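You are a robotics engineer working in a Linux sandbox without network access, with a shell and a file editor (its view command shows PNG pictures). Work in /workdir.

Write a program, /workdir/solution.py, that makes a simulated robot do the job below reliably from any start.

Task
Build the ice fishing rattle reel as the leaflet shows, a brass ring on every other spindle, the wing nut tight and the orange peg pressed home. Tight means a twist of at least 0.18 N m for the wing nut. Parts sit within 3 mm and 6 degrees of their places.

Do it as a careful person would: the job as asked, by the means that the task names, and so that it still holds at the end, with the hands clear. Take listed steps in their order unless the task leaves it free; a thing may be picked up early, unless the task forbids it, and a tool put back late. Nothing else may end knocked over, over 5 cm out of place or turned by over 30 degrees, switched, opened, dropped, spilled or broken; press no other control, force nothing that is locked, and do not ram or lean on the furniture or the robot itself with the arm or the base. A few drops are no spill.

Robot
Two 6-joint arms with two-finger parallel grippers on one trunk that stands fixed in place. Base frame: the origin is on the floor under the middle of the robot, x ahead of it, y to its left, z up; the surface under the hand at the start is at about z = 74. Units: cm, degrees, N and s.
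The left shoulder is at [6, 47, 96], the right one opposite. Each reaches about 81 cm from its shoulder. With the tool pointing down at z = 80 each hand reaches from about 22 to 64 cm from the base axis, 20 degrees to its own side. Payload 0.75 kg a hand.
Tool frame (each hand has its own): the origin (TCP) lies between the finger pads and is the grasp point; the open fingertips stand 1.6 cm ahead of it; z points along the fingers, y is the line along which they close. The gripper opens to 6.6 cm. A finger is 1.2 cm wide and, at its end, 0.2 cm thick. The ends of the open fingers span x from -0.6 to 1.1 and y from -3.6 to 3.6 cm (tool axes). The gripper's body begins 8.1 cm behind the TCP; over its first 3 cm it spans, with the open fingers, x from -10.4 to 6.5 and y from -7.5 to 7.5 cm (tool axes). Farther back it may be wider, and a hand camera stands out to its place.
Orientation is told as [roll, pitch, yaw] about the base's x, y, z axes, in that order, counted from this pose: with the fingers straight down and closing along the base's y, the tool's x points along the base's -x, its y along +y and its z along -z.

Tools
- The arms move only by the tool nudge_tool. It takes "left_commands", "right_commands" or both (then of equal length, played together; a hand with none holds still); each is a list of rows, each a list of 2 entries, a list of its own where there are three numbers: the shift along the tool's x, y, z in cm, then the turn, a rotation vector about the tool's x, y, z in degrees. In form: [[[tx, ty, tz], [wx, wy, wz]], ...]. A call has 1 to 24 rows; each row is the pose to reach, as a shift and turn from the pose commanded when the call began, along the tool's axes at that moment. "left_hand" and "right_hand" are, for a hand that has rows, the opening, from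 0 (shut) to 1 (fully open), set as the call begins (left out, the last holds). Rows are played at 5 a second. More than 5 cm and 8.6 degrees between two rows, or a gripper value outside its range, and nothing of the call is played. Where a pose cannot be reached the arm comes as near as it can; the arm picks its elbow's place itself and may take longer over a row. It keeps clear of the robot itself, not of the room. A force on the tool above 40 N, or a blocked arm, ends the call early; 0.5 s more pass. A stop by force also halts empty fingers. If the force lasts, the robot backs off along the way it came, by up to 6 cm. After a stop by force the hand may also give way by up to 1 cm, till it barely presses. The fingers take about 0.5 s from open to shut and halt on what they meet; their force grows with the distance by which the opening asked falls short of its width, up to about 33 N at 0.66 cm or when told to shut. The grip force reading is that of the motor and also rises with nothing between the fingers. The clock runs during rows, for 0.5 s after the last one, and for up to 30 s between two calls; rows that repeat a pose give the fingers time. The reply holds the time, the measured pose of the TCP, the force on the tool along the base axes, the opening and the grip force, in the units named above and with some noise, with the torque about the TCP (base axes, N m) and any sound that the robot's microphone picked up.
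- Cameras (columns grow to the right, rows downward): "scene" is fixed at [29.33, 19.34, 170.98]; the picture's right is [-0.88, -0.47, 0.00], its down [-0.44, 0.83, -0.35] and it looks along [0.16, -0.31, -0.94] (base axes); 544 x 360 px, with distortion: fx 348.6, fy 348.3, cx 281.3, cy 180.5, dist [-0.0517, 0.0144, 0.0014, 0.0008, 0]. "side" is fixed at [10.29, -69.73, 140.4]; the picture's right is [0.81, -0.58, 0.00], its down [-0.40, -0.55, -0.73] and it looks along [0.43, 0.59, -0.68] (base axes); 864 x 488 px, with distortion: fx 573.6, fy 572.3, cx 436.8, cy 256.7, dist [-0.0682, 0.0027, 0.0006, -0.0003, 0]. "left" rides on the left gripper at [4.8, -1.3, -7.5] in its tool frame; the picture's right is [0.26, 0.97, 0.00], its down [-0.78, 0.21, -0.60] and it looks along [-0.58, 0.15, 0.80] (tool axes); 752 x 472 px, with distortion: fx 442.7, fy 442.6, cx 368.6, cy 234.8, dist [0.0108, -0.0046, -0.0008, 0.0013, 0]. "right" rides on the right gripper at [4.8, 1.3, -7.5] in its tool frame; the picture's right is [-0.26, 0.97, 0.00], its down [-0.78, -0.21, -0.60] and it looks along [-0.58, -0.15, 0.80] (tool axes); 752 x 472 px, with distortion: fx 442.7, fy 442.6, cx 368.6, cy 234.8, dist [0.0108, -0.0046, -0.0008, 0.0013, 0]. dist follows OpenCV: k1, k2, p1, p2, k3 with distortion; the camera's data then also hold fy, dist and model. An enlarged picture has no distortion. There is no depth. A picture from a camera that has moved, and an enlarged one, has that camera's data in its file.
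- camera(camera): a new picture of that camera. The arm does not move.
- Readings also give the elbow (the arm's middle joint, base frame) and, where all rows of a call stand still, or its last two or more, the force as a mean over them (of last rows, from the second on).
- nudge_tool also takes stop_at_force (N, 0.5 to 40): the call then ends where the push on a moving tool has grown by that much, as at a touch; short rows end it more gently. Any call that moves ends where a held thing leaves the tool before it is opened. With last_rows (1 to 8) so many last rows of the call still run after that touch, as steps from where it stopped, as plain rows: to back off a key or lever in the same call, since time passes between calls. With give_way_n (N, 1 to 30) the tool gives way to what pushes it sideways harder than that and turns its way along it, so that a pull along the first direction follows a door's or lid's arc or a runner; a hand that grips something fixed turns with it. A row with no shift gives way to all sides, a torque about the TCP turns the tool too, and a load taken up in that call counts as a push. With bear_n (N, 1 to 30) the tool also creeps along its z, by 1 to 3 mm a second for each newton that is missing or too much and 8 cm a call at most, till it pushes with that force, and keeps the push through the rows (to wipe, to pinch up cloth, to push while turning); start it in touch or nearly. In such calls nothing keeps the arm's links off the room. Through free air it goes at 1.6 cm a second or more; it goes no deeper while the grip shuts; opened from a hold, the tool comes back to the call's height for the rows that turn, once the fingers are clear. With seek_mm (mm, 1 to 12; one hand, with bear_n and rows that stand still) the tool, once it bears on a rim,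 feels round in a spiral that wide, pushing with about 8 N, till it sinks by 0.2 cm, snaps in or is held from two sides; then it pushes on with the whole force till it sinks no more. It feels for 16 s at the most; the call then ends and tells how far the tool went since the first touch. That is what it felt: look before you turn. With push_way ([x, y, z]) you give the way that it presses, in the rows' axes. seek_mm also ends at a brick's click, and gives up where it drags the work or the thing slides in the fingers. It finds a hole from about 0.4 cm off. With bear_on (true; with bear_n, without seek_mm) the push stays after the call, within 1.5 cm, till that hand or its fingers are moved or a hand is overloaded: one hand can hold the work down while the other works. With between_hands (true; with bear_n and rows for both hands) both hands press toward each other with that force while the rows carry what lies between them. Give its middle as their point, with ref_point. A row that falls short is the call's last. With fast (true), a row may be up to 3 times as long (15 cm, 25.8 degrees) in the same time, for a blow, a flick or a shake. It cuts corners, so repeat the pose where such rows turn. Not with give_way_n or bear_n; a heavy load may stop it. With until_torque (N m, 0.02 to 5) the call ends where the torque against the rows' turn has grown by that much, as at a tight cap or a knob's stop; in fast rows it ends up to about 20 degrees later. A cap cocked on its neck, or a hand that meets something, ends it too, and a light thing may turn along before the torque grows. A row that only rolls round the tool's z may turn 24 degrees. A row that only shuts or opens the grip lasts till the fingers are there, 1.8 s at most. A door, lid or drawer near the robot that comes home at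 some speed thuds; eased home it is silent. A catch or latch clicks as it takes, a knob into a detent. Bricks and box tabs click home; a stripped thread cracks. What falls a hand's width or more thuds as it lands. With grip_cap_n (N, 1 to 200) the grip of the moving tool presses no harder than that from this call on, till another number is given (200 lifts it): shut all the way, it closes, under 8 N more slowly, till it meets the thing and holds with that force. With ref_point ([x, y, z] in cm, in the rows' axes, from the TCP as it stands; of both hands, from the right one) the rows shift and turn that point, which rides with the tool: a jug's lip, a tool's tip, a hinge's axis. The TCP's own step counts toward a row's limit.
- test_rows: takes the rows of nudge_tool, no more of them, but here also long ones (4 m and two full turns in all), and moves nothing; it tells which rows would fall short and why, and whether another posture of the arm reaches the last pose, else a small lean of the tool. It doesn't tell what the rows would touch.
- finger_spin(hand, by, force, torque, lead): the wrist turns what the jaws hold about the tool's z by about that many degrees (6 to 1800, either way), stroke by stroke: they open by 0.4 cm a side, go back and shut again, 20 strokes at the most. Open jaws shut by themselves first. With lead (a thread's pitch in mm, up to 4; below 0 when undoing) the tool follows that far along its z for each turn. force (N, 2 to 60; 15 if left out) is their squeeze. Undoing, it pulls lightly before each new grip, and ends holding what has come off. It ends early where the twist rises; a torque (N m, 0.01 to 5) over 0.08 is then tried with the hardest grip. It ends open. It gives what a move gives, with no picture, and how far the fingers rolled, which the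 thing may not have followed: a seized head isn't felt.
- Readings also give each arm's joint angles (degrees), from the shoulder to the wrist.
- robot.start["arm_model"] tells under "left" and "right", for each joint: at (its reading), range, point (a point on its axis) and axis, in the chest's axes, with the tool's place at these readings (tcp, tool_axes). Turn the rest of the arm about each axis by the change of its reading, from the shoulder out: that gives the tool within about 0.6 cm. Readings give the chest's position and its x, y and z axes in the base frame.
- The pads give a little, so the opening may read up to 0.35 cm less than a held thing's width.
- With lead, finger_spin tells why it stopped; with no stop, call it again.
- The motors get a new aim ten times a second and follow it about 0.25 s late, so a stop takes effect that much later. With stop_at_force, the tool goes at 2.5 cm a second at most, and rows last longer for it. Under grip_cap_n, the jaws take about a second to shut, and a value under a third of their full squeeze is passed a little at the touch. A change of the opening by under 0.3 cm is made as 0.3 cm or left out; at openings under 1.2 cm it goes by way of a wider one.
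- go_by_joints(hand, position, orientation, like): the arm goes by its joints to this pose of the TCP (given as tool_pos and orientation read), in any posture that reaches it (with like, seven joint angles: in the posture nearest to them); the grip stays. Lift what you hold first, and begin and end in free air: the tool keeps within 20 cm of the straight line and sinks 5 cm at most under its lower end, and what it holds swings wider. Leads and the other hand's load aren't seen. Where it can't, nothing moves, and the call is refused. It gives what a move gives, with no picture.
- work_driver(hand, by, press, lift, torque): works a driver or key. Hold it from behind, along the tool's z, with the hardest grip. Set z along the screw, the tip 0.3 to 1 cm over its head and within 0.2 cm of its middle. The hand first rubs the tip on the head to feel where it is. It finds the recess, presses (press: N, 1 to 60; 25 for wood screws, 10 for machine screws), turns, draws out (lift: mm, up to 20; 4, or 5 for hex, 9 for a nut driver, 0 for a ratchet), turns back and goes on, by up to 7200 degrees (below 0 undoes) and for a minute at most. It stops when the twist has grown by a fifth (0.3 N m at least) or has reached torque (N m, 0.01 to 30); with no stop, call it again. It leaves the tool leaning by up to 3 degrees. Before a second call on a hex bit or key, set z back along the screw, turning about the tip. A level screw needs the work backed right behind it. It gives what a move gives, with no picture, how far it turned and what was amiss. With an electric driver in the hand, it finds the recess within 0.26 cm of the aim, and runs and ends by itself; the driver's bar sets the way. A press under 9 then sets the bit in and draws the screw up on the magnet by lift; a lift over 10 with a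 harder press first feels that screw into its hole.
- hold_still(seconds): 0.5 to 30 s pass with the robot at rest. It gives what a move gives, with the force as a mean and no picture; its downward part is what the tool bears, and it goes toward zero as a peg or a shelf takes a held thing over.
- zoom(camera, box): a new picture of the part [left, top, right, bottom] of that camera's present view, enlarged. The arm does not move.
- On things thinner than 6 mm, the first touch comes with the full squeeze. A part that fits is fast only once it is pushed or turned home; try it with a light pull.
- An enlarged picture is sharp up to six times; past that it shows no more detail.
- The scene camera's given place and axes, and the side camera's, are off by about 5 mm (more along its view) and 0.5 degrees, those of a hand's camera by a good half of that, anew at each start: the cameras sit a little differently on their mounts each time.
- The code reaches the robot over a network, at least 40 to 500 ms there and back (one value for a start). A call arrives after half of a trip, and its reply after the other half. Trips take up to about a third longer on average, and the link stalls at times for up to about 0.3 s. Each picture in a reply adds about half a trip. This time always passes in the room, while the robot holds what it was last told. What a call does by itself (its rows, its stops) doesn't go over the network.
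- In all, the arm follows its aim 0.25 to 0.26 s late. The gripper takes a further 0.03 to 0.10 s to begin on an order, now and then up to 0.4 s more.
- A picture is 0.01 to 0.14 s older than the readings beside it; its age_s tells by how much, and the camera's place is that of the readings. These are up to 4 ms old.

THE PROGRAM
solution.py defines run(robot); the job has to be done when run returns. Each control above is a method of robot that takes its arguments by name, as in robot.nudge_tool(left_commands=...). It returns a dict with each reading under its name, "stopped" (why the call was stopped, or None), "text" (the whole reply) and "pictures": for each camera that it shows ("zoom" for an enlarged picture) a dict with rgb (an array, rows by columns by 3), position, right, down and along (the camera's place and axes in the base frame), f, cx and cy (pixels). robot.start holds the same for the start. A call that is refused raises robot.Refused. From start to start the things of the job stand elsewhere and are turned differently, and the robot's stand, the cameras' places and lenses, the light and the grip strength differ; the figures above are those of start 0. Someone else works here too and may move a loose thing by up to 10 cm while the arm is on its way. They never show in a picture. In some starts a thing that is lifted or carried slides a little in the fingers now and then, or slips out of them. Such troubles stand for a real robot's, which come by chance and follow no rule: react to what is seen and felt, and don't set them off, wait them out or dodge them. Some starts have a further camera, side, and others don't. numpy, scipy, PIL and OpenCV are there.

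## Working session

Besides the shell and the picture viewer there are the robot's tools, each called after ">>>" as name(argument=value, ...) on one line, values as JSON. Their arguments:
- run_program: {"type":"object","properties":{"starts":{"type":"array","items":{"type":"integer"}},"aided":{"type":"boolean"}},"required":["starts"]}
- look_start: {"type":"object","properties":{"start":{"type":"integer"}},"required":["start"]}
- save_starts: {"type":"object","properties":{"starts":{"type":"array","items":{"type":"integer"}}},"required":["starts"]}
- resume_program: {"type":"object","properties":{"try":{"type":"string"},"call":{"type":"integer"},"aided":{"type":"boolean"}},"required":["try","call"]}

Start 0 reads:
t: 0.0
left_tool_pos: [28.07, 6.69, 104.85]
left_orientation: [0.9, 0.4, -0.3]
left_wrist_force: [0.3, -0.6, 0.0]
left_ft_torque: [0.01, 0.0, -0.01]
left_width: 6.61
left_gripper_force: 0.1
left_joint angles: [61.3, 21.3, 0.0, 62.9, 0.0, 96.8, 61.0]
left_elbow: [13.9, 32.6, 121.8]
right_tool_pos: [35.14, -22.52, 102.52]
right_orientation: [-0.5, 0.5, 0.2]
right_wrist_force: [0.1, 0.6, -0.6]
right_ft_torque: [0.0, 0.01, 0.01]
right_width: 6.61
right_gripper_force: 0.1
right_joint angles: [40.1, 4.8, 0.0, 90.7, -0.1, 85.2, 39.8]
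right_elbow: [12.5, -41.62, 125.41]
chest position: [-0.01, 0.02, 96.01]
chest axes: [[1.0, 0.0, 0.0], [0.0, 1.0, 0.0], [0.0, 0.0, 1.0]]
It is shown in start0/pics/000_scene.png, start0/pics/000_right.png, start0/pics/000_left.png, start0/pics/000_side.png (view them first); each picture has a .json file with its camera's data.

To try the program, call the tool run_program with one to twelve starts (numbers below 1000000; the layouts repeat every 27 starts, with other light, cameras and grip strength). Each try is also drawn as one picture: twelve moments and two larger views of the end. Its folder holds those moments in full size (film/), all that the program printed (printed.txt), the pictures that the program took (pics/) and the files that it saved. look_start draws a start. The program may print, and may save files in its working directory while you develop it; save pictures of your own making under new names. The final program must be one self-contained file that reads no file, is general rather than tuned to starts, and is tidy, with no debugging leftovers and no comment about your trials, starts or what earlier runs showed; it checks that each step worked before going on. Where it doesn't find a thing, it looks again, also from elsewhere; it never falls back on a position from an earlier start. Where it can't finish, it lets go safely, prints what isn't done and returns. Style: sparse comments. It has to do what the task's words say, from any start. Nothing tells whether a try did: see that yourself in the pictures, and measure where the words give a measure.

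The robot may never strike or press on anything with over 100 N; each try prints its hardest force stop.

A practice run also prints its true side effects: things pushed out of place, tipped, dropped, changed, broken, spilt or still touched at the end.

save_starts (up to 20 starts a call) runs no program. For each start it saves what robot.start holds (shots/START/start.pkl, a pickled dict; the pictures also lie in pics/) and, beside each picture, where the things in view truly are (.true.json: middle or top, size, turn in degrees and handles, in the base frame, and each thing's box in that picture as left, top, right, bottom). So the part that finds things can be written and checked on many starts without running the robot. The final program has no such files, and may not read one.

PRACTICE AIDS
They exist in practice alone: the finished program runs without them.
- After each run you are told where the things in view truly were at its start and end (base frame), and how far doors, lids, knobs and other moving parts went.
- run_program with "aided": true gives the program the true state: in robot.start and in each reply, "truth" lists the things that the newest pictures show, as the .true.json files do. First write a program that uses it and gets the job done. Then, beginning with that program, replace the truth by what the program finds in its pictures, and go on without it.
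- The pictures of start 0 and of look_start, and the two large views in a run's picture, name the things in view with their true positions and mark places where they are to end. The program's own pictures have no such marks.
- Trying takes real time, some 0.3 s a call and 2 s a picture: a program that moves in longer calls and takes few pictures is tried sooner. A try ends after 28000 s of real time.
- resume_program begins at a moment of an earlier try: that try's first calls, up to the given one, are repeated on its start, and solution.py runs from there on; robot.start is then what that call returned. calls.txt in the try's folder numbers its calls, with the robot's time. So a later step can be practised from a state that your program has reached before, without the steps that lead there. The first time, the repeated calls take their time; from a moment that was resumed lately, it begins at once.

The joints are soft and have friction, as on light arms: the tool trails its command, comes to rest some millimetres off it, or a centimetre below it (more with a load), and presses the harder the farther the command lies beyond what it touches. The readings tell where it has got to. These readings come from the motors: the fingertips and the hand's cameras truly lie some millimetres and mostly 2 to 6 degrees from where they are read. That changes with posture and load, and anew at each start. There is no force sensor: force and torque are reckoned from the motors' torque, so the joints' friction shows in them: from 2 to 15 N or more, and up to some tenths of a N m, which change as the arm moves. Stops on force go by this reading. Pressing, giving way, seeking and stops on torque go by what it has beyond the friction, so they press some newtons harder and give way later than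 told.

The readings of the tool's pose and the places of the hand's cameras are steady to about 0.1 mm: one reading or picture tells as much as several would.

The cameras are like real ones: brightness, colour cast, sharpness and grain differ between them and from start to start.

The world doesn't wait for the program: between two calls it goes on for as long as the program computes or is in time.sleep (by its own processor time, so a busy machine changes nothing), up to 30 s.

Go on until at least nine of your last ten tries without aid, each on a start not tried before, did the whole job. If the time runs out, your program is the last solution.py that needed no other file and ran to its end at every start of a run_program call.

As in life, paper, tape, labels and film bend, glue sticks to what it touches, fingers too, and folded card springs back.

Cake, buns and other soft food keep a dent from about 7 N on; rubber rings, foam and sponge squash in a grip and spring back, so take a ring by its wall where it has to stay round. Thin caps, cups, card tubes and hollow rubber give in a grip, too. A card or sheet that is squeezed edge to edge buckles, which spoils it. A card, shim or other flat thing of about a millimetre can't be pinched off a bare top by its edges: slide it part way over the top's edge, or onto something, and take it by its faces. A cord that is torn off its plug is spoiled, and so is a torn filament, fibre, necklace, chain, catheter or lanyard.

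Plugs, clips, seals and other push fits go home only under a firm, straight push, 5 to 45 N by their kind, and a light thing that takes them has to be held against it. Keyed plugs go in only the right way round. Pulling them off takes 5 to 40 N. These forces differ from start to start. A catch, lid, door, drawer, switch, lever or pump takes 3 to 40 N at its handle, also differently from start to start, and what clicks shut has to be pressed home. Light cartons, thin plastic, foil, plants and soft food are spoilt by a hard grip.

```bash
cd /workdir; ls -laR . | head -50; cat start0/pics/*.json; nproc; free -g; python3 -c "import cv2, scipy, numpy; print(cv2.__version__, scipy.__version__, numpy.__version__)"; python3 --version
```

```text
.:
total 16
drwxr-xr-x  4 agent agent 4096 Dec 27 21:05 .
drwxr-xr-x 22 root  root  4096 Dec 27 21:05 ..
drwxr-xr-x  2 agent agent 4096 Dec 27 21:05 pics
drwxr-xr-x  3 agent agent 4096 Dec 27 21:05 start0

./pics:
total 8
drwxr-xr-x 2 agent agent 4096 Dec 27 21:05 .
drwxr-xr-x 4 agent agent 4096 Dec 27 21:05 ..

./start0:
total 12
drwxr-xr-x 3 agent agent 4096 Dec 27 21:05 .
drwxr-xr-x 4 agent agent 4096 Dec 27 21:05 ..
drwxr-xr-x 2 agent agent 4096 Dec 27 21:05 pics

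./start0/pics:
total 1720
drwxr-xr-x 2 agent agent   4096 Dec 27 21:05 .
drwxr-xr-x 3 agent agent   4096 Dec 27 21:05 ..
-rw-r--r-- 1 agent agent    273 Jan  1  1970 000_left.json
-rw-r--r-- 1 agent agent 373488 Jan  1  1970 000_left.png
-rw-r--r-- 1 agent agent    276 Jan  1  1970 000_right.json
-rw-r--r-- 1 agent agent 406389 Jan  1  1970 000_right.png
-rw-r--r-- 1 agent agent    273 Jan  1  1970 000_scene.json
-rw-r--r-- 1 agent agent 283782 Jan  1  1970 000_scene.png
-rw-r--r-- 1 agent agent    275 Jan  1  1970 000_side.json
-rw-r--r-- 1 agent agent 662575 Jan  1  1970 000_side.png
{"position": [23.3, 5.25, 112.19], "right": [-0.2528, 0.9674, 0.0167], "down": [0.7807, 0.1938, 0.5941], "along": [0.5715, 0.1632, -0.8043], "f": 442.7, "cx": 368.6, "cy": 234.8, "fy": 442.6, "dist": [0.0108, -0.0046, -0.0008, 0.0013, 0], "model": "radial", "age_s": 0.087}{"position": [30.36, -21.1, 110.0], "right": [0.2516, 0.9678, -0.0114], "down": [0.7819, -0.1963, 0.5917], "along": [0.5705, -0.1577, -0.8061], "f": 442.7, "cx": 368.6, "cy": 234.8, "fy": 442.6, "dist": [0.0108, -0.0046, -0.0008, 0.0013, 0], "model": "radial", "age_s": 0.107}{"position": [29.33, 19.34, 170.98], "right": [-0.8848, -0.466, 0.0], "down": [-0.4366, 0.8291, -0.3493], "along": [0.1628, -0.3091, -0.937], "f": 348.6, "cx": 281.3, "cy": 180.5, "fy": 348.3, "dist": [-0.0517, 0.0144, 0.0014, 0.0008, 0], "model": "radial", "age_s": 0.097}{"position": [10.29, -69.73, 140.4], "right": [0.8122, -0.5833, 0.0], "down": [-0.3975, -0.5535, -0.7318], "along": [0.4269, 0.5944, -0.6815], "f": 573.6, "cx": 436.8, "cy": 256.7, "fy": 572.3, "dist": [-0.0682, 0.0027, 0.0006, -0.0003, 0], "model": "radial", "age_s": 0.082}2
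               total        used        free      shared  buff/cache   available
Mem:               3           0           3           0           0           3
Swap:              0           0           0
4.12.0 1.16.1 2.3.5
Python 3.13.15
```

View /workdir/start0/pics/000_scene.png

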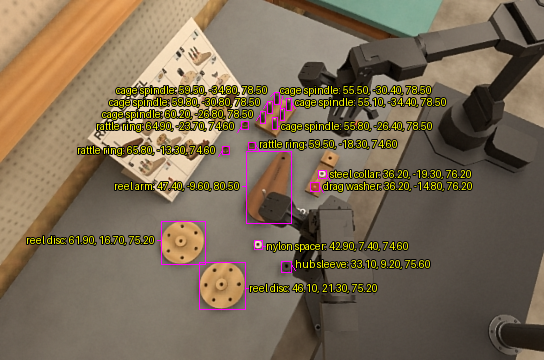

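View /workdir/start0/pics/000_right.png

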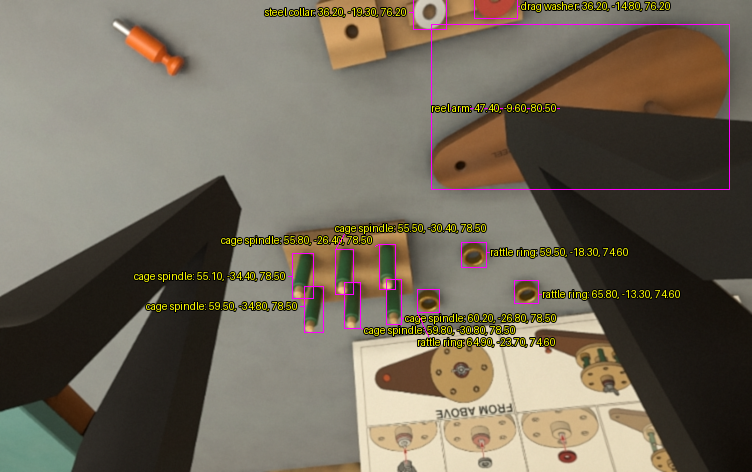

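View /workdir/start0/pics/000_left.png

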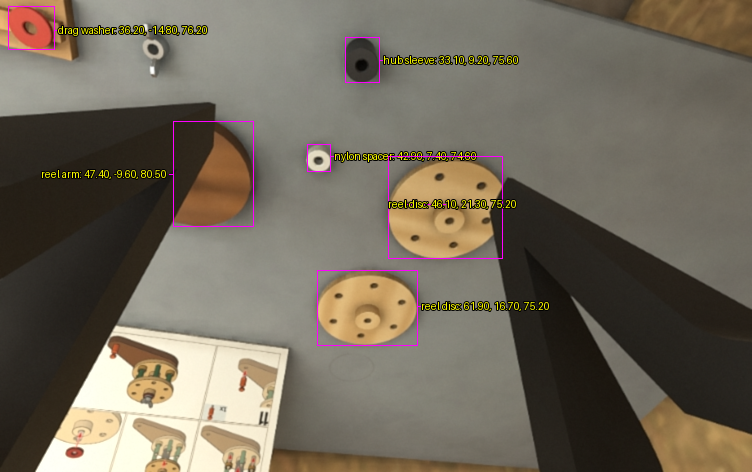

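View /workdir/start0/pics/000_side.png

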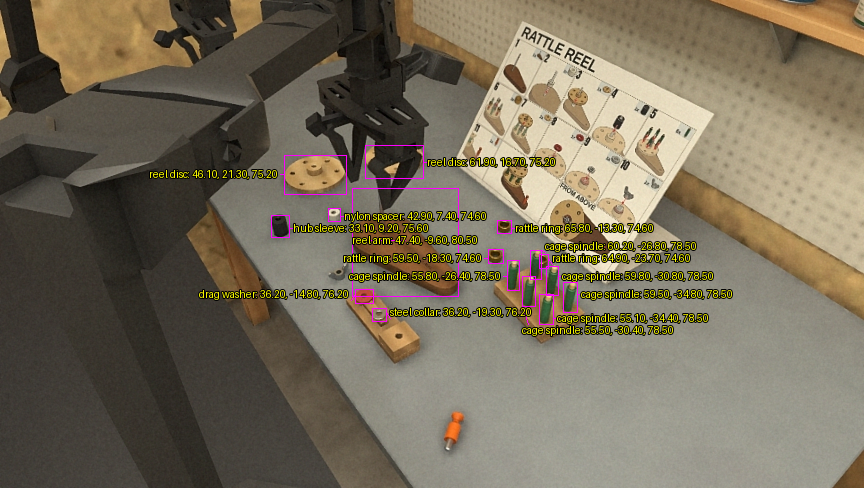

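>>> save_starts(starts=[0,1,2,3,4,5,6,7,8,9,10,11,12,13,14,15,16,17,18,19])

```text
shots/0: start.pkl, pics/000_scene.true.json, pics/000_right.true.json, pics/000_left.true.json, pics/000_side.true.json
shots/1: start.pkl, pics/000_scene.true.json, pics/000_right.true.json, pics/000_left.true.json, pics/000_side.true.json
shots/2: start.pkl, pics/000_scene.true.json, pics/000_right.true.json, pics/000_left.true.json, pics/000_side.true.json
shots/3: start.pkl, pics/000_scene.true.json, pics/000_right.true.json, pics/000_left.true.json, pics/000_side.true.json
shots/4: start.pkl, pics/000_scene.true.json, pics/000_right.true.json, pics/000_left.true.json, pics/000_side.true.json
shots/5: start.pkl, pics/000_scene.true.json, pics/000_right.true.json, pics/000_left.true.json, pics/000_side.true.json
shots/6: start.pkl, pics/000_scene.true.json, pics/000_right.true.json, pics/000_left.true.json, pics/000_side.true.json
shots/7: start.pkl, pics/000_scene.true.json, pics/000_right.true.json, pics/000_left.true.json, pics/000_side.true.json
shots/8: start.pkl, pics/000_scene.true.json, pics/000_right.true.json, pics/000_left.true.json, pics/000_side.true.json
shots/9: start.pkl, pics/000_scene.true.json, pics/000_right.true.json, pics/000_left.true.json, pics/000_side.true.json
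shots/10: start.pkl, pics/000_scene.true.json, pics/000_right.true.json, pics/000_left.true.json, pics/000_side.true.json
shots/11: start.pkl, pics/000_scene.true.json, pics/000_right.true.json, pics/000_left.true.json, pics/000_side.true.json
shots/12: start.pkl, pics/000_scene.true.json, pics/000_right.true.json, pics/000_left.true.json, pics/000_side.true.json
shots/13: start.pkl, pics/000_scene.true.json, pics/000_right.true.json, pics/000_left.true.json, pics/000_side.true.json
shots/14: start.pkl, pics/000_scene.true.json, pics/000_right.true.json, pics/000_left.true.json, pics/000_side.true.json
shots/15: start.pkl, pics/000_scene.true.json, pics/000_right.true.json, pics/000_left.true.json, pics/000_side.true.json
shots/16: start.pkl, pics/000_scene.true.json, pics/000_right.true.json, pics/000_left.true.json, pics/000_side.true.json
shots/17: start.pkl, pics/000_scene.true.json, pics/000_right.true.json, pics/000_left.true.json, pics/000_side.true.json
shots/18: start.pkl, pics/000_scene.true.json, pics/000_right.true.json, pics/000_left.true.json, pics/000_side.true.json
shots/19: start.pkl, pics/000_scene.true.json, pics/000_right.true.json, pics/000_left.true.json, pics/000_side.true.json
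```

```bash
cd /workdir; ls -R shots | head -40; cat shots/0/pics/*scene.true.json
```

```text
shots:
0
1
10
11
12
13
14
15
16
17
18
19
2
3
4
5
6
7
8
9

shots/0:
pics
start.pkl

shots/0/pics:
000_left.json
000_left.png
000_left.true.json
000_right.json
000_right.png
000_right.true.json
000_scene.json
000_scene.png
000_scene.true.json
000_side.json
000_side.png
000_side.true.json

{"time_s": 0.0, "things": [{"name": "reel arm", "centre": [47.4, -9.6, 80.5], "size": [22.7, 11.0, 13.0], "yaw": -82.0, "tilt": 0, "foot_top_z": [74.0, 87.0], "box": [246, 151, 291, 223]}, {"name": "nylon spacer", "centre": [42.9, 7.4, 74.6], "size": [2.2, 2.2, 1.2], "yaw": 10.0, "tilt": 0, "foot_top_z": [74.0, 75.2], "box": [254, 240, 262, 249]}, {"name": "reel disc", "centre": [46.1, 21.3, 75.2], "size": [12.0, 12.0, 2.4], "yaw": -91.0, "tilt": 0, "foot_top_z": [74.0, 76.4], "box": [199, 262, 245, 309]}, {"name": "reel disc", "centre": [61.9, 16.7, 75.2], "size": [12.0, 12.0, 2.4], "yaw": 3.0, "tilt": 0, "foot_top_z": [74.0, 76.4], "box": [161, 221, 205, 264]}, {"name": "hub sleeve", "centre": [33.1, 9.2, 75.6], "size": [2.6, 2.6, 3.2], "yaw": -179.0, "tilt": 0, "foot_top_z": [74.0, 77.1], "box": [281, 261, 291, 272]}, {"name": "cage spindle", "centre": [55.8, -26.4, 78.5], "size": [1.4, 1.4, 6.4], "yaw": -95.0, "tilt": 0, "foot_top_z": [75.3, 81.7], "box": [272, 117, 277, 129]}, {"name": "cage spindle", "centre": [60.2, -26.8, 78.5], "size": [1.4, 1.4, 6.4], "yaw": -95.0, "tilt": 0, "foot_top_z": [75.3, 81.7], "box": [260, 111, 265, 123]}, {"name": "cage spindle", "centre": [55.5, -30.4, 78.5], "size": [1.4, 1.4, 6.4], "yaw": -95.0, "tilt": 0, "foot_top_z": [75.3, 81.7], "box": [280, 108, 284, 120]}, {"name": "cage spindle", "centre": [59.8, -30.8, 78.5], "size": [1.4, 1.4, 6.4], "yaw": -95.0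, "tilt": 0, "foot_top_z": [75.3, 81.7], "box": [267, 101, 272, 113]}, {"name": "cage spindle", "centre": [55.1, -34.4, 78.5], "size": [1.4, 1.4, 6.4], "yaw": -95.0, "tilt": 0, "foot_top_z": [75.3, 81.7], "box": [286, 98, 291, 110]}, {"name": "cage spindle", "centre": [59.5, -34.8, 78.5], "size": [1.4, 1.4, 6.4], "yaw": -95.0, "tilt": 0, "foot_top_z": [75.3, 81.7], "box": [274, 92, 279, 104]}, {"name": "rattle ring", "centre": [59.5, -18.3, 74.6], "size": [2.3, 2.3, 1.2], "yaw": 106.0, "tilt": 0, "foot_top_z": [74.0, 75.2], "box": [248, 142, 255, 149]}, {"name": "rattle ring", "centre": [65.8, -13.3, 74.6], "size": [2.3, 2.3, 1.2], "yaw": -169.0, "tilt": 0, "foot_top_z": [74.0, 75.2], "box": [222, 146, 229, 154]}, {"name": "rattle ring", "centre": [64.9, -23.7, 74.6], "size": [2.3, 2.3, 1.2], "yaw": 8.0, "tilt": 0, "foot_top_z": [74.0, 75.2], "box": [241, 121, 248, 129]}, {"name": "drag washer", "centre": [36.2, -14.8, 76.2], "size": [2.8, 2.8, 0.4], "yaw": -91.0, "tilt": 0, "foot_top_z": [76.0, 76.4], "box": [310, 182, 319, 191]}, {"name": "steel collar", "centre": [36.2, -19.3, 76.2], "size": [2.2, 2.2, 0.5], "yaw": -91.0, "tilt": 0, "foot_top_z": [76.0, 76.5], "box": [318, 170, 326, 178]}]}
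```

>>> save_starts(starts=[20,21,22,23,24,25,26])

```text
shots/20: start.pkl, pics/000_scene.true.json, pics/000_right.true.json, pics/000_left.true.json, pics/000_side.true.json
shots/21: start.pkl, pics/000_scene.true.json, pics/000_right.true.json, pics/000_left.true.json, pics/000_side.true.json
shots/22: start.pkl, pics/000_scene.true.json, pics/000_right.true.json, pics/000_left.true.json, pics/000_side.true.json
shots/23: start.pkl, pics/000_scene.true.json, pics/000_right.true.json, pics/000_left.true.json, pics/000_side.true.json
shots/24: start.pkl, pics/000_scene.true.json, pics/000_right.true.json, pics/000_left.true.json, pics/000_side.true.json
shots/25: start.pkl, pics/000_scene.true.json, pics/000_right.true.json, pics/000_left.true.json, pics/000_side.true.json
shots/26: start.pkl, pics/000_scene.true.json, pics/000_right.true.json, pics/000_left.true.json, pics/000_side.true.json
```

```bash
cd /workdir; cat > t0.py <<'E'
import pickle,json,glob
s=pickle.load(open('shots/0/start.pkl','rb'))
for k,v in s.items():
    if k=='pictures':
        for c,p in v.items(): print(c,{a:(b if a!='rgb' else b.shape) for a,b in p.items()})
    else: print(k,repr(v))
for n in range(20):
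    names={}
    for f in glob.glob(f'shots/{n}/pics/*.true.json'):
        for t in json.load(open(f))['things']:
            names[(t['name'],tuple(t['centre']))]=t
    print('---',n)
    for k,t in sorted(names.items()):
        if n<4: print(t['name'],t['centre'],t['size'],t['yaw'],t['tilt'],{a:b for a,b in t.items() if a not in('name','centre','size','yaw','tilt','box')})
E
python3 t0.py
```

```text
stopped None
text 't: 0.0\nleft_tool_pos: [28.07, 6.69, 104.85]\nleft_orientation: [0.9, 0.4, -0.3]\nleft_wrist_force: [0.3, -0.6, 0.0]\nleft_ft_torque: [0.01, 0.0, -0.01]\nleft_width: 6.61\nleft_gripper_force: 0.1\nleft_joint angles: [61.3, 21.3, 0.0, 62.9, 0.0, 96.8, 61.0]\nleft_elbow: [13.9, 32.6, 121.8]\nright_tool_pos: [35.14, -22.52, 102.52]\nright_orientation: [-0.5, 0.5, 0.2]\nright_wrist_force: [0.1, 0.6, -0.6]\nright_ft_torque: [0.0, 0.01, 0.01]\nright_width: 6.61\nright_gripper_force: 0.1\nright_joint angles: [40.1, 4.8, 0.0, 90.7, -0.1, 85.2, 39.8]\nright_elbow: [12.5, -41.62, 125.41]\nchest position: [-0.01, 0.02, 96.01]\nchest axes: [[1.0, 0.0, 0.0], [0.0, 1.0, 0.0], [0.0, 0.0, 1.0]]'
t 0.0
left_tool_pos [28.07, 6.69, 104.85]
left_orientation [0.9, 0.4, -0.3]
left_wrist_force [0.3, -0.6, 0.0]
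left_ft_torque [0.01, 0.0, -0.01]
left_width 6.61
left_gripper_force 0.1
left_joint angles [61.3, 21.3, 0.0, 62.9, 0.0, 96.8, 61.0]
left_elbow [13.9, 32.6, 121.8]
right_tool_pos [35.14, -22.52, 102.52]
right_orientation [-0.5, 0.5, 0.2]
right_wrist_force [0.1, 0.6, -0.6]
right_ft_torque [0.0, 0.01, 0.01]
right_width 6.61
right_gripper_force 0.1
right_joint angles [40.1, 4.8, 0.0, 90.7, -0.1, 85.2, 39.8]
right_elbow [12.5, -41.62, 125.41]
chest position [-0.01, 0.02, 96.01]
chest axes [[1.0, 0.0, 0.0], [0.0, 1.0, 0.0], [0.0, 0.0, 1.0]]
scene {'position': array([ 29.33,  19.34, 170.98]), 'right': array([-0.8848, -0.466 ,  0.    ]), 'down': array([-0.4366,  0.8291, -0.3493]), 'along': array([ 0.1628, -0.3091, -0.937 ]), 'f': 348.6, 'cx': 281.3, 'cy': 180.5, 'fy': 348.3, 'dist': array([-0.0517,  0.0144,  0.0014,  0.0008,  0.    ]), 'model': 'radial', 'age_s': 0.097, 'rgb': (360, 544, 3)}
right {'position': array([ 30.36, -21.1 , 110.  ]), 'right': array([ 0.2516,  0.9678, -0.0114]), 'down': array([ 0.7819, -0.1963,  0.5917]), 'along': array([ 0.5705, -0.1577, -0.8061]), 'f': 442.7, 'cx': 368.6, 'cy': 234.8, 'fy': 442.6, 'dist': array([ 0.0108, -0.0046, -0.0008,  0.0013,  0.    ]), 'model': 'radial', 'age_s': 0.107, 'rgb': (472, 752, 3)}
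left {'position': array([ 23.3 ,   5.25, 112.19]), 'right': array([-0.2528,  0.9674,  0.0167]), 'down': array([0.7807, 0.1938, 0.5941]), 'along': array([ 0.5715,  0.1632, -0.8043]), 'f': 442.7, 'cx': 368.6, 'cy': 234.8, 'fy': 442.6, 'dist': array([ 0.0108, -0.0046, -0.0008,  0.0013,  0.    ]), 'model': 'radial', 'age_s': 0.087, 'rgb': (472, 752, 3)}
side {'position': array([ 10.29, -69.73, 140.4 ]), 'right': array([ 0.8122, -0.5833,  0.    ]), 'down': array([-0.3975, -0.5535, -0.7318]), 'along': array([ 0.4269,  0.5944, -0.6815]), 'f': 573.6, 'cx': 436.8, 'cy': 256.7, 'fy': 572.3, 'dist': array([-0.0682,  0.0027,  0.0006, -0.0003,  0.    ]), 'model': 'radial', 'age_s': 0.082, 'rgb': (488, 864, 3)}
arm_model {'left': {'at': [61.3, 21.31, 0.0, 62.88, -0.02, 96.81, 61.0], 'range': [[-175.0, 175.0], [-104.0, 70.0], [0.0, 0.0], [2.0, 178.0], [-175.0, 175.0], [-105.0, 126.0], [-175.0, 175.0]], 'point': [[6.0, 47.0, -4.81], [6.0, 47.0, 0.0], [6.0, 47.0, 0.0], [13.9, 32.57, 25.78], [23.45, 15.12, 27.81], [28.23, 6.39, 28.82], [28.14, 6.55, 18.35]], 'axis': [[0.0, 0.0, -1.0], [0.8772, 0.4802, 0.0], [0.0, 0.0, 0.0], [0.8772, 0.4802, 0.0], [-0.4777, 0.8727, -0.1012], [0.8772, 0.4802, 0.0003], [0.0081, -0.0154, 0.9998]], 'slides': [False, False, False, False, False, False, False], 'tcp': [28.08, 6.7, 8.85], 'tool_axes': [[-1.0, 0.0044, 0.0074], [0.0045, 0.9999, 0.0154], [-0.0073, 0.0154, -0.9999]]}, 'right': {'at': [40.07, 4.83, 0.0, 90.69, -0.06, 85.23, 39.83], 'range': [[-175.0, 175.0], [-104.0, 70.0], [0.0, 0.0], [2.0, 178.0], [-175.0, 175.0], [-105.0, 126.0], [-175.0, 175.0]], 'point': [[6.0, -47.0, -4.8], [6.0, -47.0, 0.0], [6.0, -47.0, 0.0], [12.47, -41.55, 29.39], [27.71, -28.74, 27.47], [35.32, -22.33, 26.51], [35.22, -22.43, 16.03]], 'axis': [[0.0, 0.0, 1.0], [-0.6438, 0.7652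, 0.0], [0.0, 0.0, 0.0], [-0.6438, 0.7652, 0.0], [0.7617, 0.6408, -0.0962], [-0.6439, 0.7651, -0.0011], [-0.0094, -0.0093, -0.9999]], 'slides': [False, False, False, False, False, False, False], 'tcp': [35.14, -22.52, 6.53], 'tool_axes': [[-1.0, -0.0035, 0.0086], [-0.0035, 1.0, -0.0093], [-0.0086, -0.0093, -0.9999]]}}
--- 0
cage spindle [55.1, -34.4, 78.5] [1.4, 1.4, 6.4] -95.0 0 {'foot_top_z': [75.3, 81.7]}
cage spindle [55.5, -30.4, 78.5] [1.4, 1.4, 6.4] -95.0 0 {'foot_top_z': [75.3, 81.7]}
cage spindle [55.8, -26.4, 78.5] [1.4, 1.4, 6.4] -95.0 0 {'foot_top_z': [75.3, 81.7]}
cage spindle [59.5, -34.8, 78.5] [1.4, 1.4, 6.4] -95.0 0 {'foot_top_z': [75.3, 81.7]}
cage spindle [59.8, -30.8, 78.5] [1.4, 1.4, 6.4] -95.0 0 {'foot_top_z': [75.3, 81.7]}
cage spindle [60.2, -26.8, 78.5] [1.4, 1.4, 6.4] -95.0 0 {'foot_top_z': [75.3, 81.7]}
drag washer [36.2, -14.8, 76.2] [2.8, 2.8, 0.4] -91.0 0 {'foot_top_z': [76.0, 76.4]}
hub sleeve [33.1, 9.2, 75.6] [2.6, 2.6, 3.2] -179.0 0 {'foot_top_z': [74.0, 77.1]}
nylon spacer [42.9, 7.4, 74.6] [2.2, 2.2, 1.2] 10.0 0 {'foot_top_z': [74.0, 75.2]}
rattle ring [59.5, -18.3, 74.6] [2.3, 2.3, 1.2] 106.0 0 {'foot_top_z': [74.0, 75.2]}
rattle ring [64.9, -23.7, 74.6] [2.3, 2.3, 1.2] 8.0 0 {'foot_top_z': [74.0, 75.2]}
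rattle ring [65.8, -13.3, 74.6] [2.3, 2.3, 1.2] -169.0 0 {'foot_top_z': [74.0, 75.2]}
reel arm [47.4, -9.6, 80.5] [22.7, 11.0, 13.0] -82.0 0 {'foot_top_z': [74.0, 87.0]}
reel disc [46.1, 21.3, 75.2] [12.0, 12.0, 2.4] -91.0 0 {'foot_top_z': [74.0, 76.4]}
reel disc [61.9, 16.7, 75.2] [12.0, 12.0, 2.4] 3.0 0 {'foot_top_z': [74.0, 76.4]}
steel collar [36.2, -19.3, 76.2] [2.2, 2.2, 0.5] -91.0 0 {'foot_top_z': [76.0, 76.5]}
--- 1
cage spindle [33.7, -10.5, 78.5] [1.4, 1.4, 6.4] -83.0 0 {'foot_top_z': [75.3, 81.7]}
cage spindle [34.2, -14.5, 78.5] [1.4, 1.4, 6.4] -83.0 0 {'foot_top_z': [75.3, 81.7]}
cage spindle [34.7, -18.5, 78.5] [1.4, 1.4, 6.4] -83.0 0 {'foot_top_z': [75.3, 81.7]}
cage spindle [38.1, -10.0, 78.5] [1.4, 1.4, 6.4] -83.0 0 {'foot_top_z': [75.3, 81.7]}
cage spindle [38.6, -13.9, 78.5] [1.4, 1.4, 6.4] -83.0 0 {'foot_top_z': [75.3, 81.7]}
cage spindle [39.1, -17.9, 78.5] [1.4, 1.4, 6.4] -83.0 0 {'foot_top_z': [75.3, 81.7]}
drag washer [26.3, -10.7, 76.2] [2.8, 2.8, 0.4] -91.0 0 {'foot_top_z': [76.0, 76.4]}
hub sleeve [25.1, 25.3, 75.6] [2.6, 2.6, 3.2] -19.0 0 {'foot_top_z': [74.0, 77.1]}
nylon spacer [51.0, 4.9, 74.6] [2.2, 2.2, 1.2] -113.0 0 {'foot_top_z': [74.0, 75.2]}
rattle ring [24.4, 13.5, 74.6] [2.3, 2.3, 1.2] -116.0 0 {'foot_top_z': [74.0, 75.2]}
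rattle ring [50.8, -31.6, 74.6] [2.3, 2.3, 1.2] -158.0 0 {'foot_top_z': [74.0, 75.2]}
rattle ring [54.8, -4.5, 74.6] [2.3, 2.3, 1.2] 34.0 0 {'foot_top_z': [74.0, 75.2]}
reel arm [37.4, 7.7, 80.5] [22.7, 11.0, 13.0] -89.0 0 {'foot_top_z': [74.0, 87.0]}
reel disc [31.4, 37.6, 75.2] [12.0, 12.0, 2.4] -91.0 0 {'foot_top_z': [74.0, 76.4]}
reel disc [58.1, 31.9, 75.2] [12.0, 12.0, 2.4] -109.0 0 {'foot_top_z': [74.0, 76.4]}
steel collar [26.3, -15.2, 76.2] [2.2, 2.2, 0.5] -91.0 0 {'foot_top_z': [76.0, 76.5]}
--- 2
cage spindle [45.5, -21.8, 78.5] [1.4, 1.4, 6.4] -77.0 0 {'foot_top_z': [75.3, 81.7]}
cage spindle [46.4, -25.7, 78.5] [1.4, 1.4, 6.4] -77.0 0 {'foot_top_z': [75.3, 81.7]}
cage spindle [47.3, -29.6, 78.5] [1.4, 1.4, 6.4] -77.0 0 {'foot_top_z': [75.3, 81.7]}
cage spindle [49.7, -20.8, 78.5] [1.4, 1.4, 6.4] -77.0 0 {'foot_top_z': [75.3, 81.7]}
cage spindle [50.7, -24.7, 78.5] [1.4, 1.4, 6.4] -77.0 0 {'foot_top_z': [75.3, 81.7]}
cage spindle [51.6, -28.6, 78.5] [1.4, 1.4, 6.4] -77.0 0 {'foot_top_z': [75.3, 81.7]}
drag washer [35.0, -19.7, 76.2] [2.8, 2.8, 0.4] -83.0 0 {'foot_top_z': [76.0, 76.4]}
hub sleeve [26.2, 5.7, 75.6] [2.6, 2.6, 3.2] -154.0 0 {'foot_top_z': [74.0, 77.1]}
nylon spacer [27.4, -4.0, 74.6] [2.2, 2.2, 1.2] 52.0 0 {'foot_top_z': [74.0, 75.2]}
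rattle ring [26.5, -21.9, 74.6] [2.3, 2.3, 1.2] -177.0 0 {'foot_top_z': [74.0, 75.2]}
rattle ring [32.6, 2.8, 74.6] [2.3, 2.3, 1.2] 68.0 0 {'foot_top_z': [74.0, 75.2]}
rattle ring [63.9, -15.3, 74.6] [2.3, 2.3, 1.2] 134.0 0 {'foot_top_z': [74.0, 75.2]}
reel arm [51.6, 0.0, 80.5] [22.7, 11.0, 13.0] 133.0 0 {'foot_top_z': [74.0, 87.0]}
reel disc [38.5, 28.0, 75.2] [12.0, 12.0, 2.4] -166.0 0 {'foot_top_z': [74.0, 76.4]}
reel disc [58.1, 23.8, 75.2] [12.0, 12.0, 2.4] 53.0 0 {'foot_top_z': [74.0, 76.4]}
steel collar [35.6, -24.2, 76.2] [2.2, 2.2, 0.5] -83.0 0 {'foot_top_z': [76.0, 76.5]}
--- 3
cage spindle [47.3, -17.4, 78.5] [1.4, 1.4, 6.4] -97.0 0 {'foot_top_z': [75.3, 81.7]}
cage spindle [47.7, -13.4, 78.5] [1.4, 1.4, 6.4] -97.0 0 {'foot_top_z': [75.3, 81.7]}
cage spindle [48.2, -9.4, 78.5] [1.4, 1.4, 6.4] -97.0 0 {'foot_top_z': [75.3, 81.7]}
cage spindle [51.7, -17.9, 78.5] [1.4, 1.4, 6.4] -97.0 0 {'foot_top_z': [75.3, 81.7]}
cage spindle [52.1, -13.9, 78.5] [1.4, 1.4, 6.4] -97.0 0 {'foot_top_z': [75.3, 81.7]}
cage spindle [52.6, -9.9, 78.5] [1.4, 1.4, 6.4] -97.0 0 {'foot_top_z': [75.3, 81.7]}
drag washer [25.9, -12.8, 76.2] [2.8, 2.8, 0.4] -100.0 0 {'foot_top_z': [76.0, 76.4]}
hub sleeve [25.6, 26.4, 75.6] [2.6, 2.6, 3.2] 149.0 0 {'foot_top_z': [74.0, 77.1]}
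nylon spacer [55.2, 4.8, 74.6] [2.2, 2.2, 1.2] -142.0 0 {'foot_top_z': [74.0, 75.2]}
rattle ring [31.7, -34.2, 74.6] [2.3, 2.3, 1.2] 173.0 0 {'foot_top_z': [74.0, 75.2]}
rattle ring [41.1, -9.2, 74.6] [2.3, 2.3, 1.2] -51.0 0 {'foot_top_z': [74.0, 75.2]}
rattle ring [46.0, 9.4, 74.6] [2.3, 2.3, 1.2] -170.0 0 {'foot_top_z': [74.0, 75.2]}
reel arm [34.4, 7.4, 80.5] [22.7, 11.0, 13.0] -88.0 0 {'foot_top_z': [74.0, 87.0]}
reel disc [27.7, 38.8, 75.2] [12.0, 12.0, 2.4] 9.0 0 {'foot_top_z': [74.0, 76.4]}
reel disc [47.7, 36.6, 75.2] [12.0, 12.0, 2.4] -122.0 0 {'foot_top_z': [74.0, 76.4]}
steel collar [25.1, -17.3, 76.2] [2.2, 2.2, 0.5] -100.0 0 {'foot_top_z': [76.0, 76.5]}
--- 4
--- 5
--- 6
--- 7
--- 8
--- 9
--- 10
--- 11
--- 12
--- 13
--- 14
--- 15
--- 16
--- 17
--- 18
--- 19
```

```bash
cd /workdir; mkdir -p v; cat > t1.py <<'E'
import pickle,json,glob,numpy as np,cv2
from PIL import Image
ims=[]
for n in range(27):
    s=pickle.load(open(f'shots/{n}/start.pkl','rb'))
    p=s['pictures']
    print(n,list(p),[p[c]['rgb'].shape[:2] for c in p],s['left_tool_pos'],s['right_tool_pos'],s['chest position'],p['scene']['position'],round(p['scene']['f']),round(p['left']['f']),round(p['right']['f']))
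    ims.append(cv2.resize(p['scene']['rgb'],(544,360)))
for k in range(3):
    Image.fromarray(np.vstack([np.hstack(ims[k*9+i*3:k*9+i*3+3]) for i in range(3)])).save(f'v/scenes{k}.png')
E
python3 t1.py
```

```text
0 ['scene', 'right', 'left', 'side'] [(360, 544), (472, 752), (472, 752), (488, 864)] [28.07, 6.69, 104.85] [35.14, -22.52, 102.52] [-0.01, 0.02, 96.01] [ 29.33  19.34 170.98] 349 443 443
1 ['scene', 'right', 'left', 'side'] [(360, 544), (472, 752), (472, 752), (488, 864)] [45.16, 26.38, 98.33] [32.23, -14.36, 104.61] [0.02, -0.0, 96.0] [ -2.01  -7.51 175.65] 445 443 443
2 ['scene', 'right', 'left', 'side'] [(360, 544), (472, 752), (472, 752), (488, 864)] [33.28, 11.77, 99.17] [37.14, -18.96, 102.47] [0.01, 0.0, 96.0] [ 19.84  18.89 173.85] 348 443 443
3 ['scene', 'right', 'left', 'side'] [(360, 544), (472, 752), (472, 752), (488, 864)] [34.23, 8.18, 97.96] [35.41, -22.14, 104.25] [0.0, -0.0, 96.01] [ 23.42   0.4  183.92] 347 443 443
4 ['scene', 'right', 'left', 'side'] [(360, 544), (472, 752), (472, 752), (488, 864)] [47.12, 32.32, 98.99] [33.57, -10.81, 104.51] [-0.01, 0.02, 96.01] [ 20.73  35.64 172.53] 389 443 443
5 ['scene', 'right', 'left', 'side'] [(360, 544), (472, 752), (472, 752), (488, 864)] [35.79, 21.46, 105.51] [34.8, -69.0, 103.09] [-0.01, 0.01, 96.01] [ 19.62  -6.84 195.87] 375 443 443
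6 ['scene', 'right', 'left', 'side'] [(360, 544), (472, 752), (472, 752), (488, 864)] [34.05, 8.88, 97.68] [35.64, -21.79, 101.63] [-0.0, -0.02, 96.01] [  6.69  36.45 209.06] 467 443 443
7 ['scene', 'right', 'left', 'side'] [(360, 544), (472, 752), (472, 752), (488, 864)] [38.7, 15.49, 98.12] [41.09, -21.61, 100.3] [0.02, 0.01, 96.0] [  7.57  19.77 175.09] 424 443 443
8 ['scene', 'right', 'left', 'side'] [(360, 544), (472, 752), (472, 752), (488, 864)] [32.63, 13.33, 100.16] [37.08, -19.11, 101.64] [-0.01, -0.0, 95.97] [ 73.66  35.96 161.39] 356 443 443
9 ['scene', 'right', 'left', 'side'] [(360, 544), (472, 752), (472, 752), (488, 864)] [37.99, 17.31, 99.89] [26.27, -11.99, 108.39] [-0.01, 0.0, 96.01] [ 57.01  -6.01 181.33] 345 443 443
10 ['scene', 'right', 'left', 'side'] [(360, 544), (472, 752), (472, 752), (488, 864)] [36.54, 20.12, 100.72] [33.84, -10.0, 103.57] [-0.01, 0.01, 96.01] [ 24.37  26.78 184.14] 368 443 443
11 ['scene', 'right', 'left', 'side'] [(360, 544), (472, 752), (472, 752), (488, 864)] [37.66, 32.43, 107.35] [35.13, -2.12, 95.38] [-0.01, 0.01, 96.01] [ 45.21   6.06 214.09] 467 443 443
12 ['scene', 'right', 'left', 'side'] [(360, 544), (472, 752), (472, 752), (488, 864)] [34.36, 7.95, 102.05] [35.66, -28.08, 107.39] [0.02, 0.0, 96.0] [ -2.69  -3.81 176.87] 467 443 443
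13 ['scene', 'right', 'left', 'side'] [(360, 544), (472, 752), (472, 752), (488, 864)] [34.89, 4.83, 98.32] [34.63, -29.29, 99.74] [-0.01, 0.01, 95.99] [ 17.97   3.57 178.15] 339 443 443
14 ['scene', 'right', 'left', 'side'] [(360, 544), (472, 752), (472, 752), (488, 864)] [27.45, 9.04, 107.06] [30.86, -17.14, 105.74] [0.0, -0.02, 96.0] [ 55.21  14.83 181.27] 333 443 443
15 ['scene', 'right', 'left', 'side'] [(360, 544), (472, 752), (472, 752), (488, 864)] [33.45, 11.13, 103.16] [38.04, -23.41, 105.58] [0.01, 0.02, 96.01] [ 22.97  24.52 182.01] 364 443 443
16 ['scene', 'right', 'left', 'side'] [(360, 544), (472, 752), (472, 752), (488, 864)] [34.98, 3.67, 98.77] [40.19, -32.28, 107.92] [0.0, -0.02, 95.99] [ -7.38 -26.67 204.44] 467 443 443
17 ['scene', 'right', 'left', 'side'] [(360, 544), (472, 752), (472, 752), (488, 864)] [34.91, 4.25, 95.58] [35.71, -21.49, 100.31] [-0.02, -0.01, 95.98] [ 25.52   0.37 179.42] 402 443 443
18 ['scene', 'right', 'left', 'side'] [(360, 544), (472, 752), (472, 752), (488, 864)] [29.84, 19.02, 108.14] [34.63, -6.3, 99.91] [0.01, -0.02, 96.0] [ 66.09  27.06 214.2 ] 467 443 443
19 ['scene', 'right', 'left', 'side'] [(360, 544), (472, 752), (472, 752), (488, 864)] [28.16, 6.22, 105.43] [30.8, -17.21, 105.32] [-0.0, -0.01, 96.0] [  3.   -31.22 207.67] 467 443 443
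20 ['scene', 'right', 'left', 'side'] [(360, 544), (472, 752), (472, 752), (488, 864)] [32.27, 14.42, 102.28] [32.63, -13.42, 99.6] [0.02, 0.01, 95.99] [ 20.67  11.87 178.37] 332 443 443
21 ['scene', 'right', 'left', 'side'] [(360, 544), (472, 752), (472, 752), (488, 864)] [33.84, 9.77, 97.73] [41.27, -29.65, 102.52] [0.01, -0.0, 95.99] [ 17.95  -3.3  179.71] 350 443 443
22 ['scene', 'right', 'left', 'side'] [(360, 544), (472, 752), (472, 752), (488, 864)] [33.99, 9.34, 102.48] [32.74, -25.88, 105.94] [0.01, 0.0, 96.02] [ 61.96   8.44 181.16] 370 443 443
23 ['scene', 'right', 'left', 'side'] [(360, 544), (472, 752), (472, 752), (488, 864)] [36.53, 20.28, 101.72] [32.3, -14.0, 99.57] [0.02, -0.0, 96.01] [ 67.53  -5.95 174.02] 466 443 443
24 ['scene', 'right', 'left', 'side'] [(360, 544), (472, 752), (472, 752), (488, 864)] [33.37, 11.51, 100.15] [33.07, -12.17, 100.95] [-0.0, -0.01, 96.0] [ 67.88  17.14 179.25] 436 443 443
25 ['scene', 'right', 'left', 'side'] [(360, 544), (472, 752), (472, 752), (488, 864)] [35.02, 3.53, 100.09] [46.45, -35.49, 102.13] [0.0, 0.01, 96.01] [ 23.6  -27.01 179.74] 410 443 443
26 ['scene', 'right', 'left', 'side'] [(360, 544), (472, 752), (472, 752), (488, 864)] [34.83, 23.11, 108.04] [34.06, -9.05, 103.16] [0.0, 0.02, 96.0] [ 27.4   13.64 176.93] 395 443 443
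```

View /workdir/v/scenes0.png

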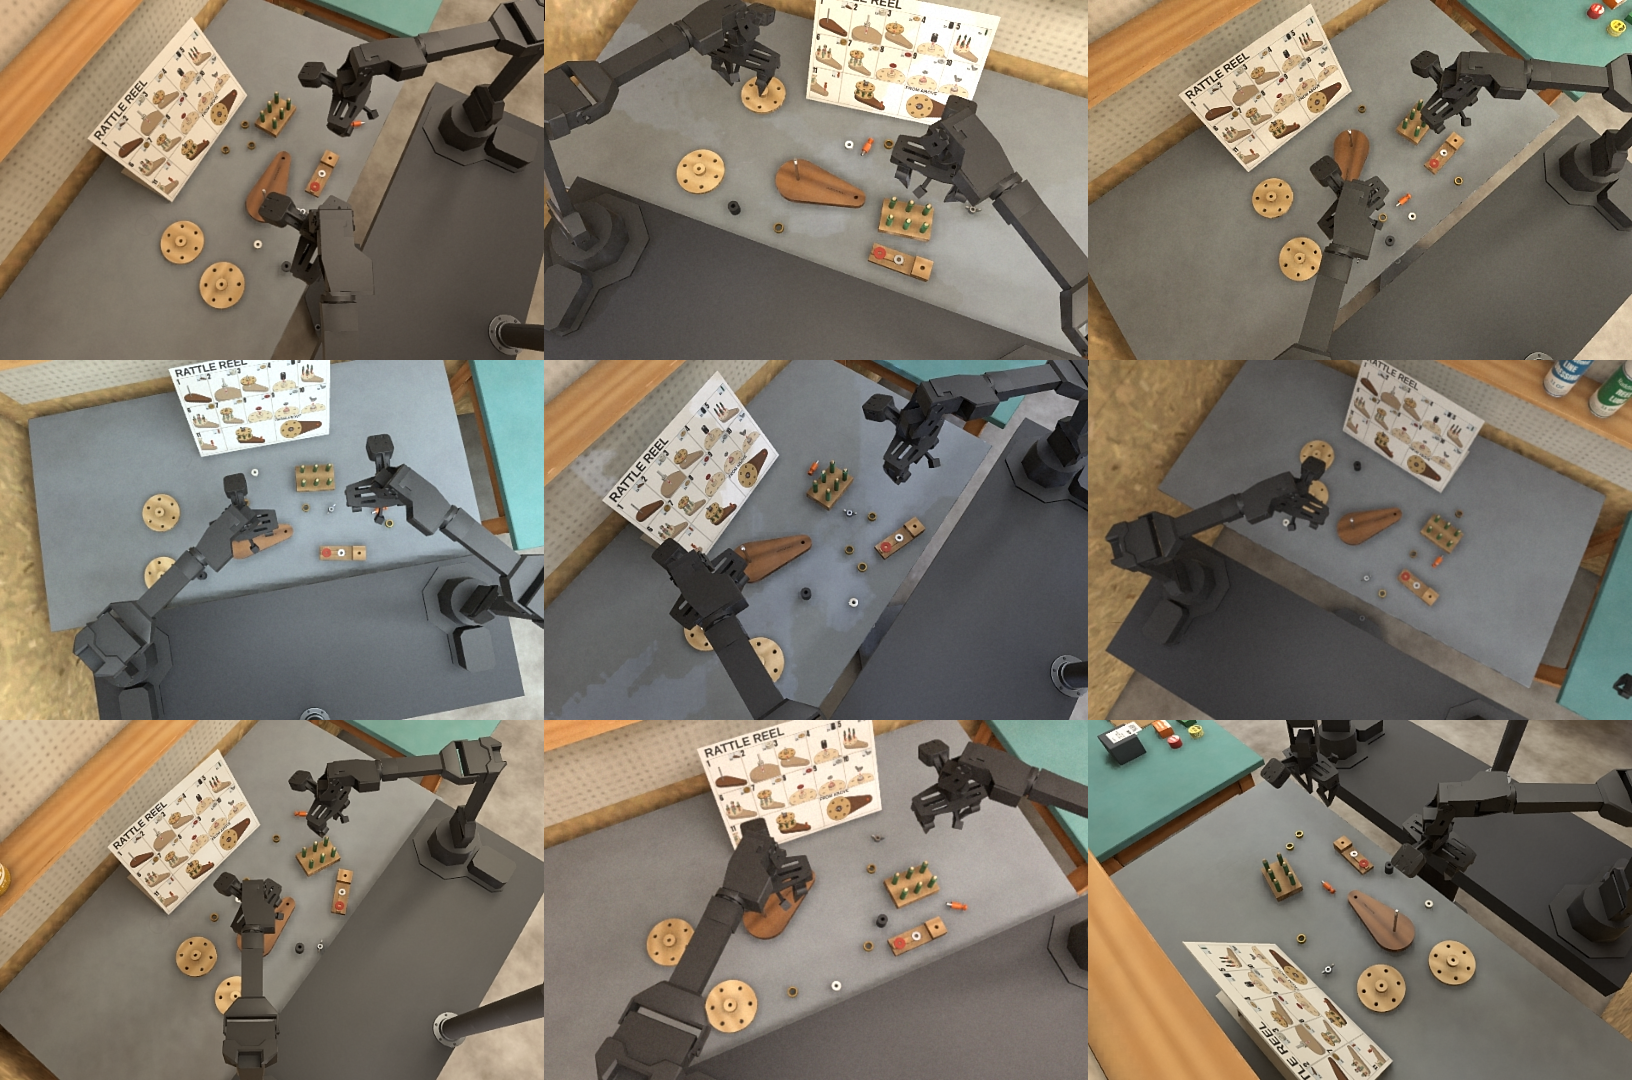

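```bash
cd /workdir; cat > solution.py <<'E'
import numpy as np
from PIL import Image
def run(robot):
    print({k:v for k,v in robot.start.items() if k=='truth'})
    boxes=[[450,10,720,290],[480,20,620,130],[580,50,720,170],[455,90,595,200],[540,130,680,250],[520,180,660,290],
      [260,130,400,250],[320,250,440,370],[410,390,500,470],[480,210,600,350],[340,180,470,310]]
    for i,b in enumerate(boxes):
        r=robot.zoom(camera='side',box=b)
        p=r['pictures']['zoom']
        print(i,{a:(b if a!='rgb' else b.shape) for a,b in p.items()},r['t'])
        Image.fromarray(p['rgb']).save(f'z{i}.png')
    print(r['text'])
    print([x for x in dir(robot) if not x.startswith('_')])
E
```

```text
(no output)
```

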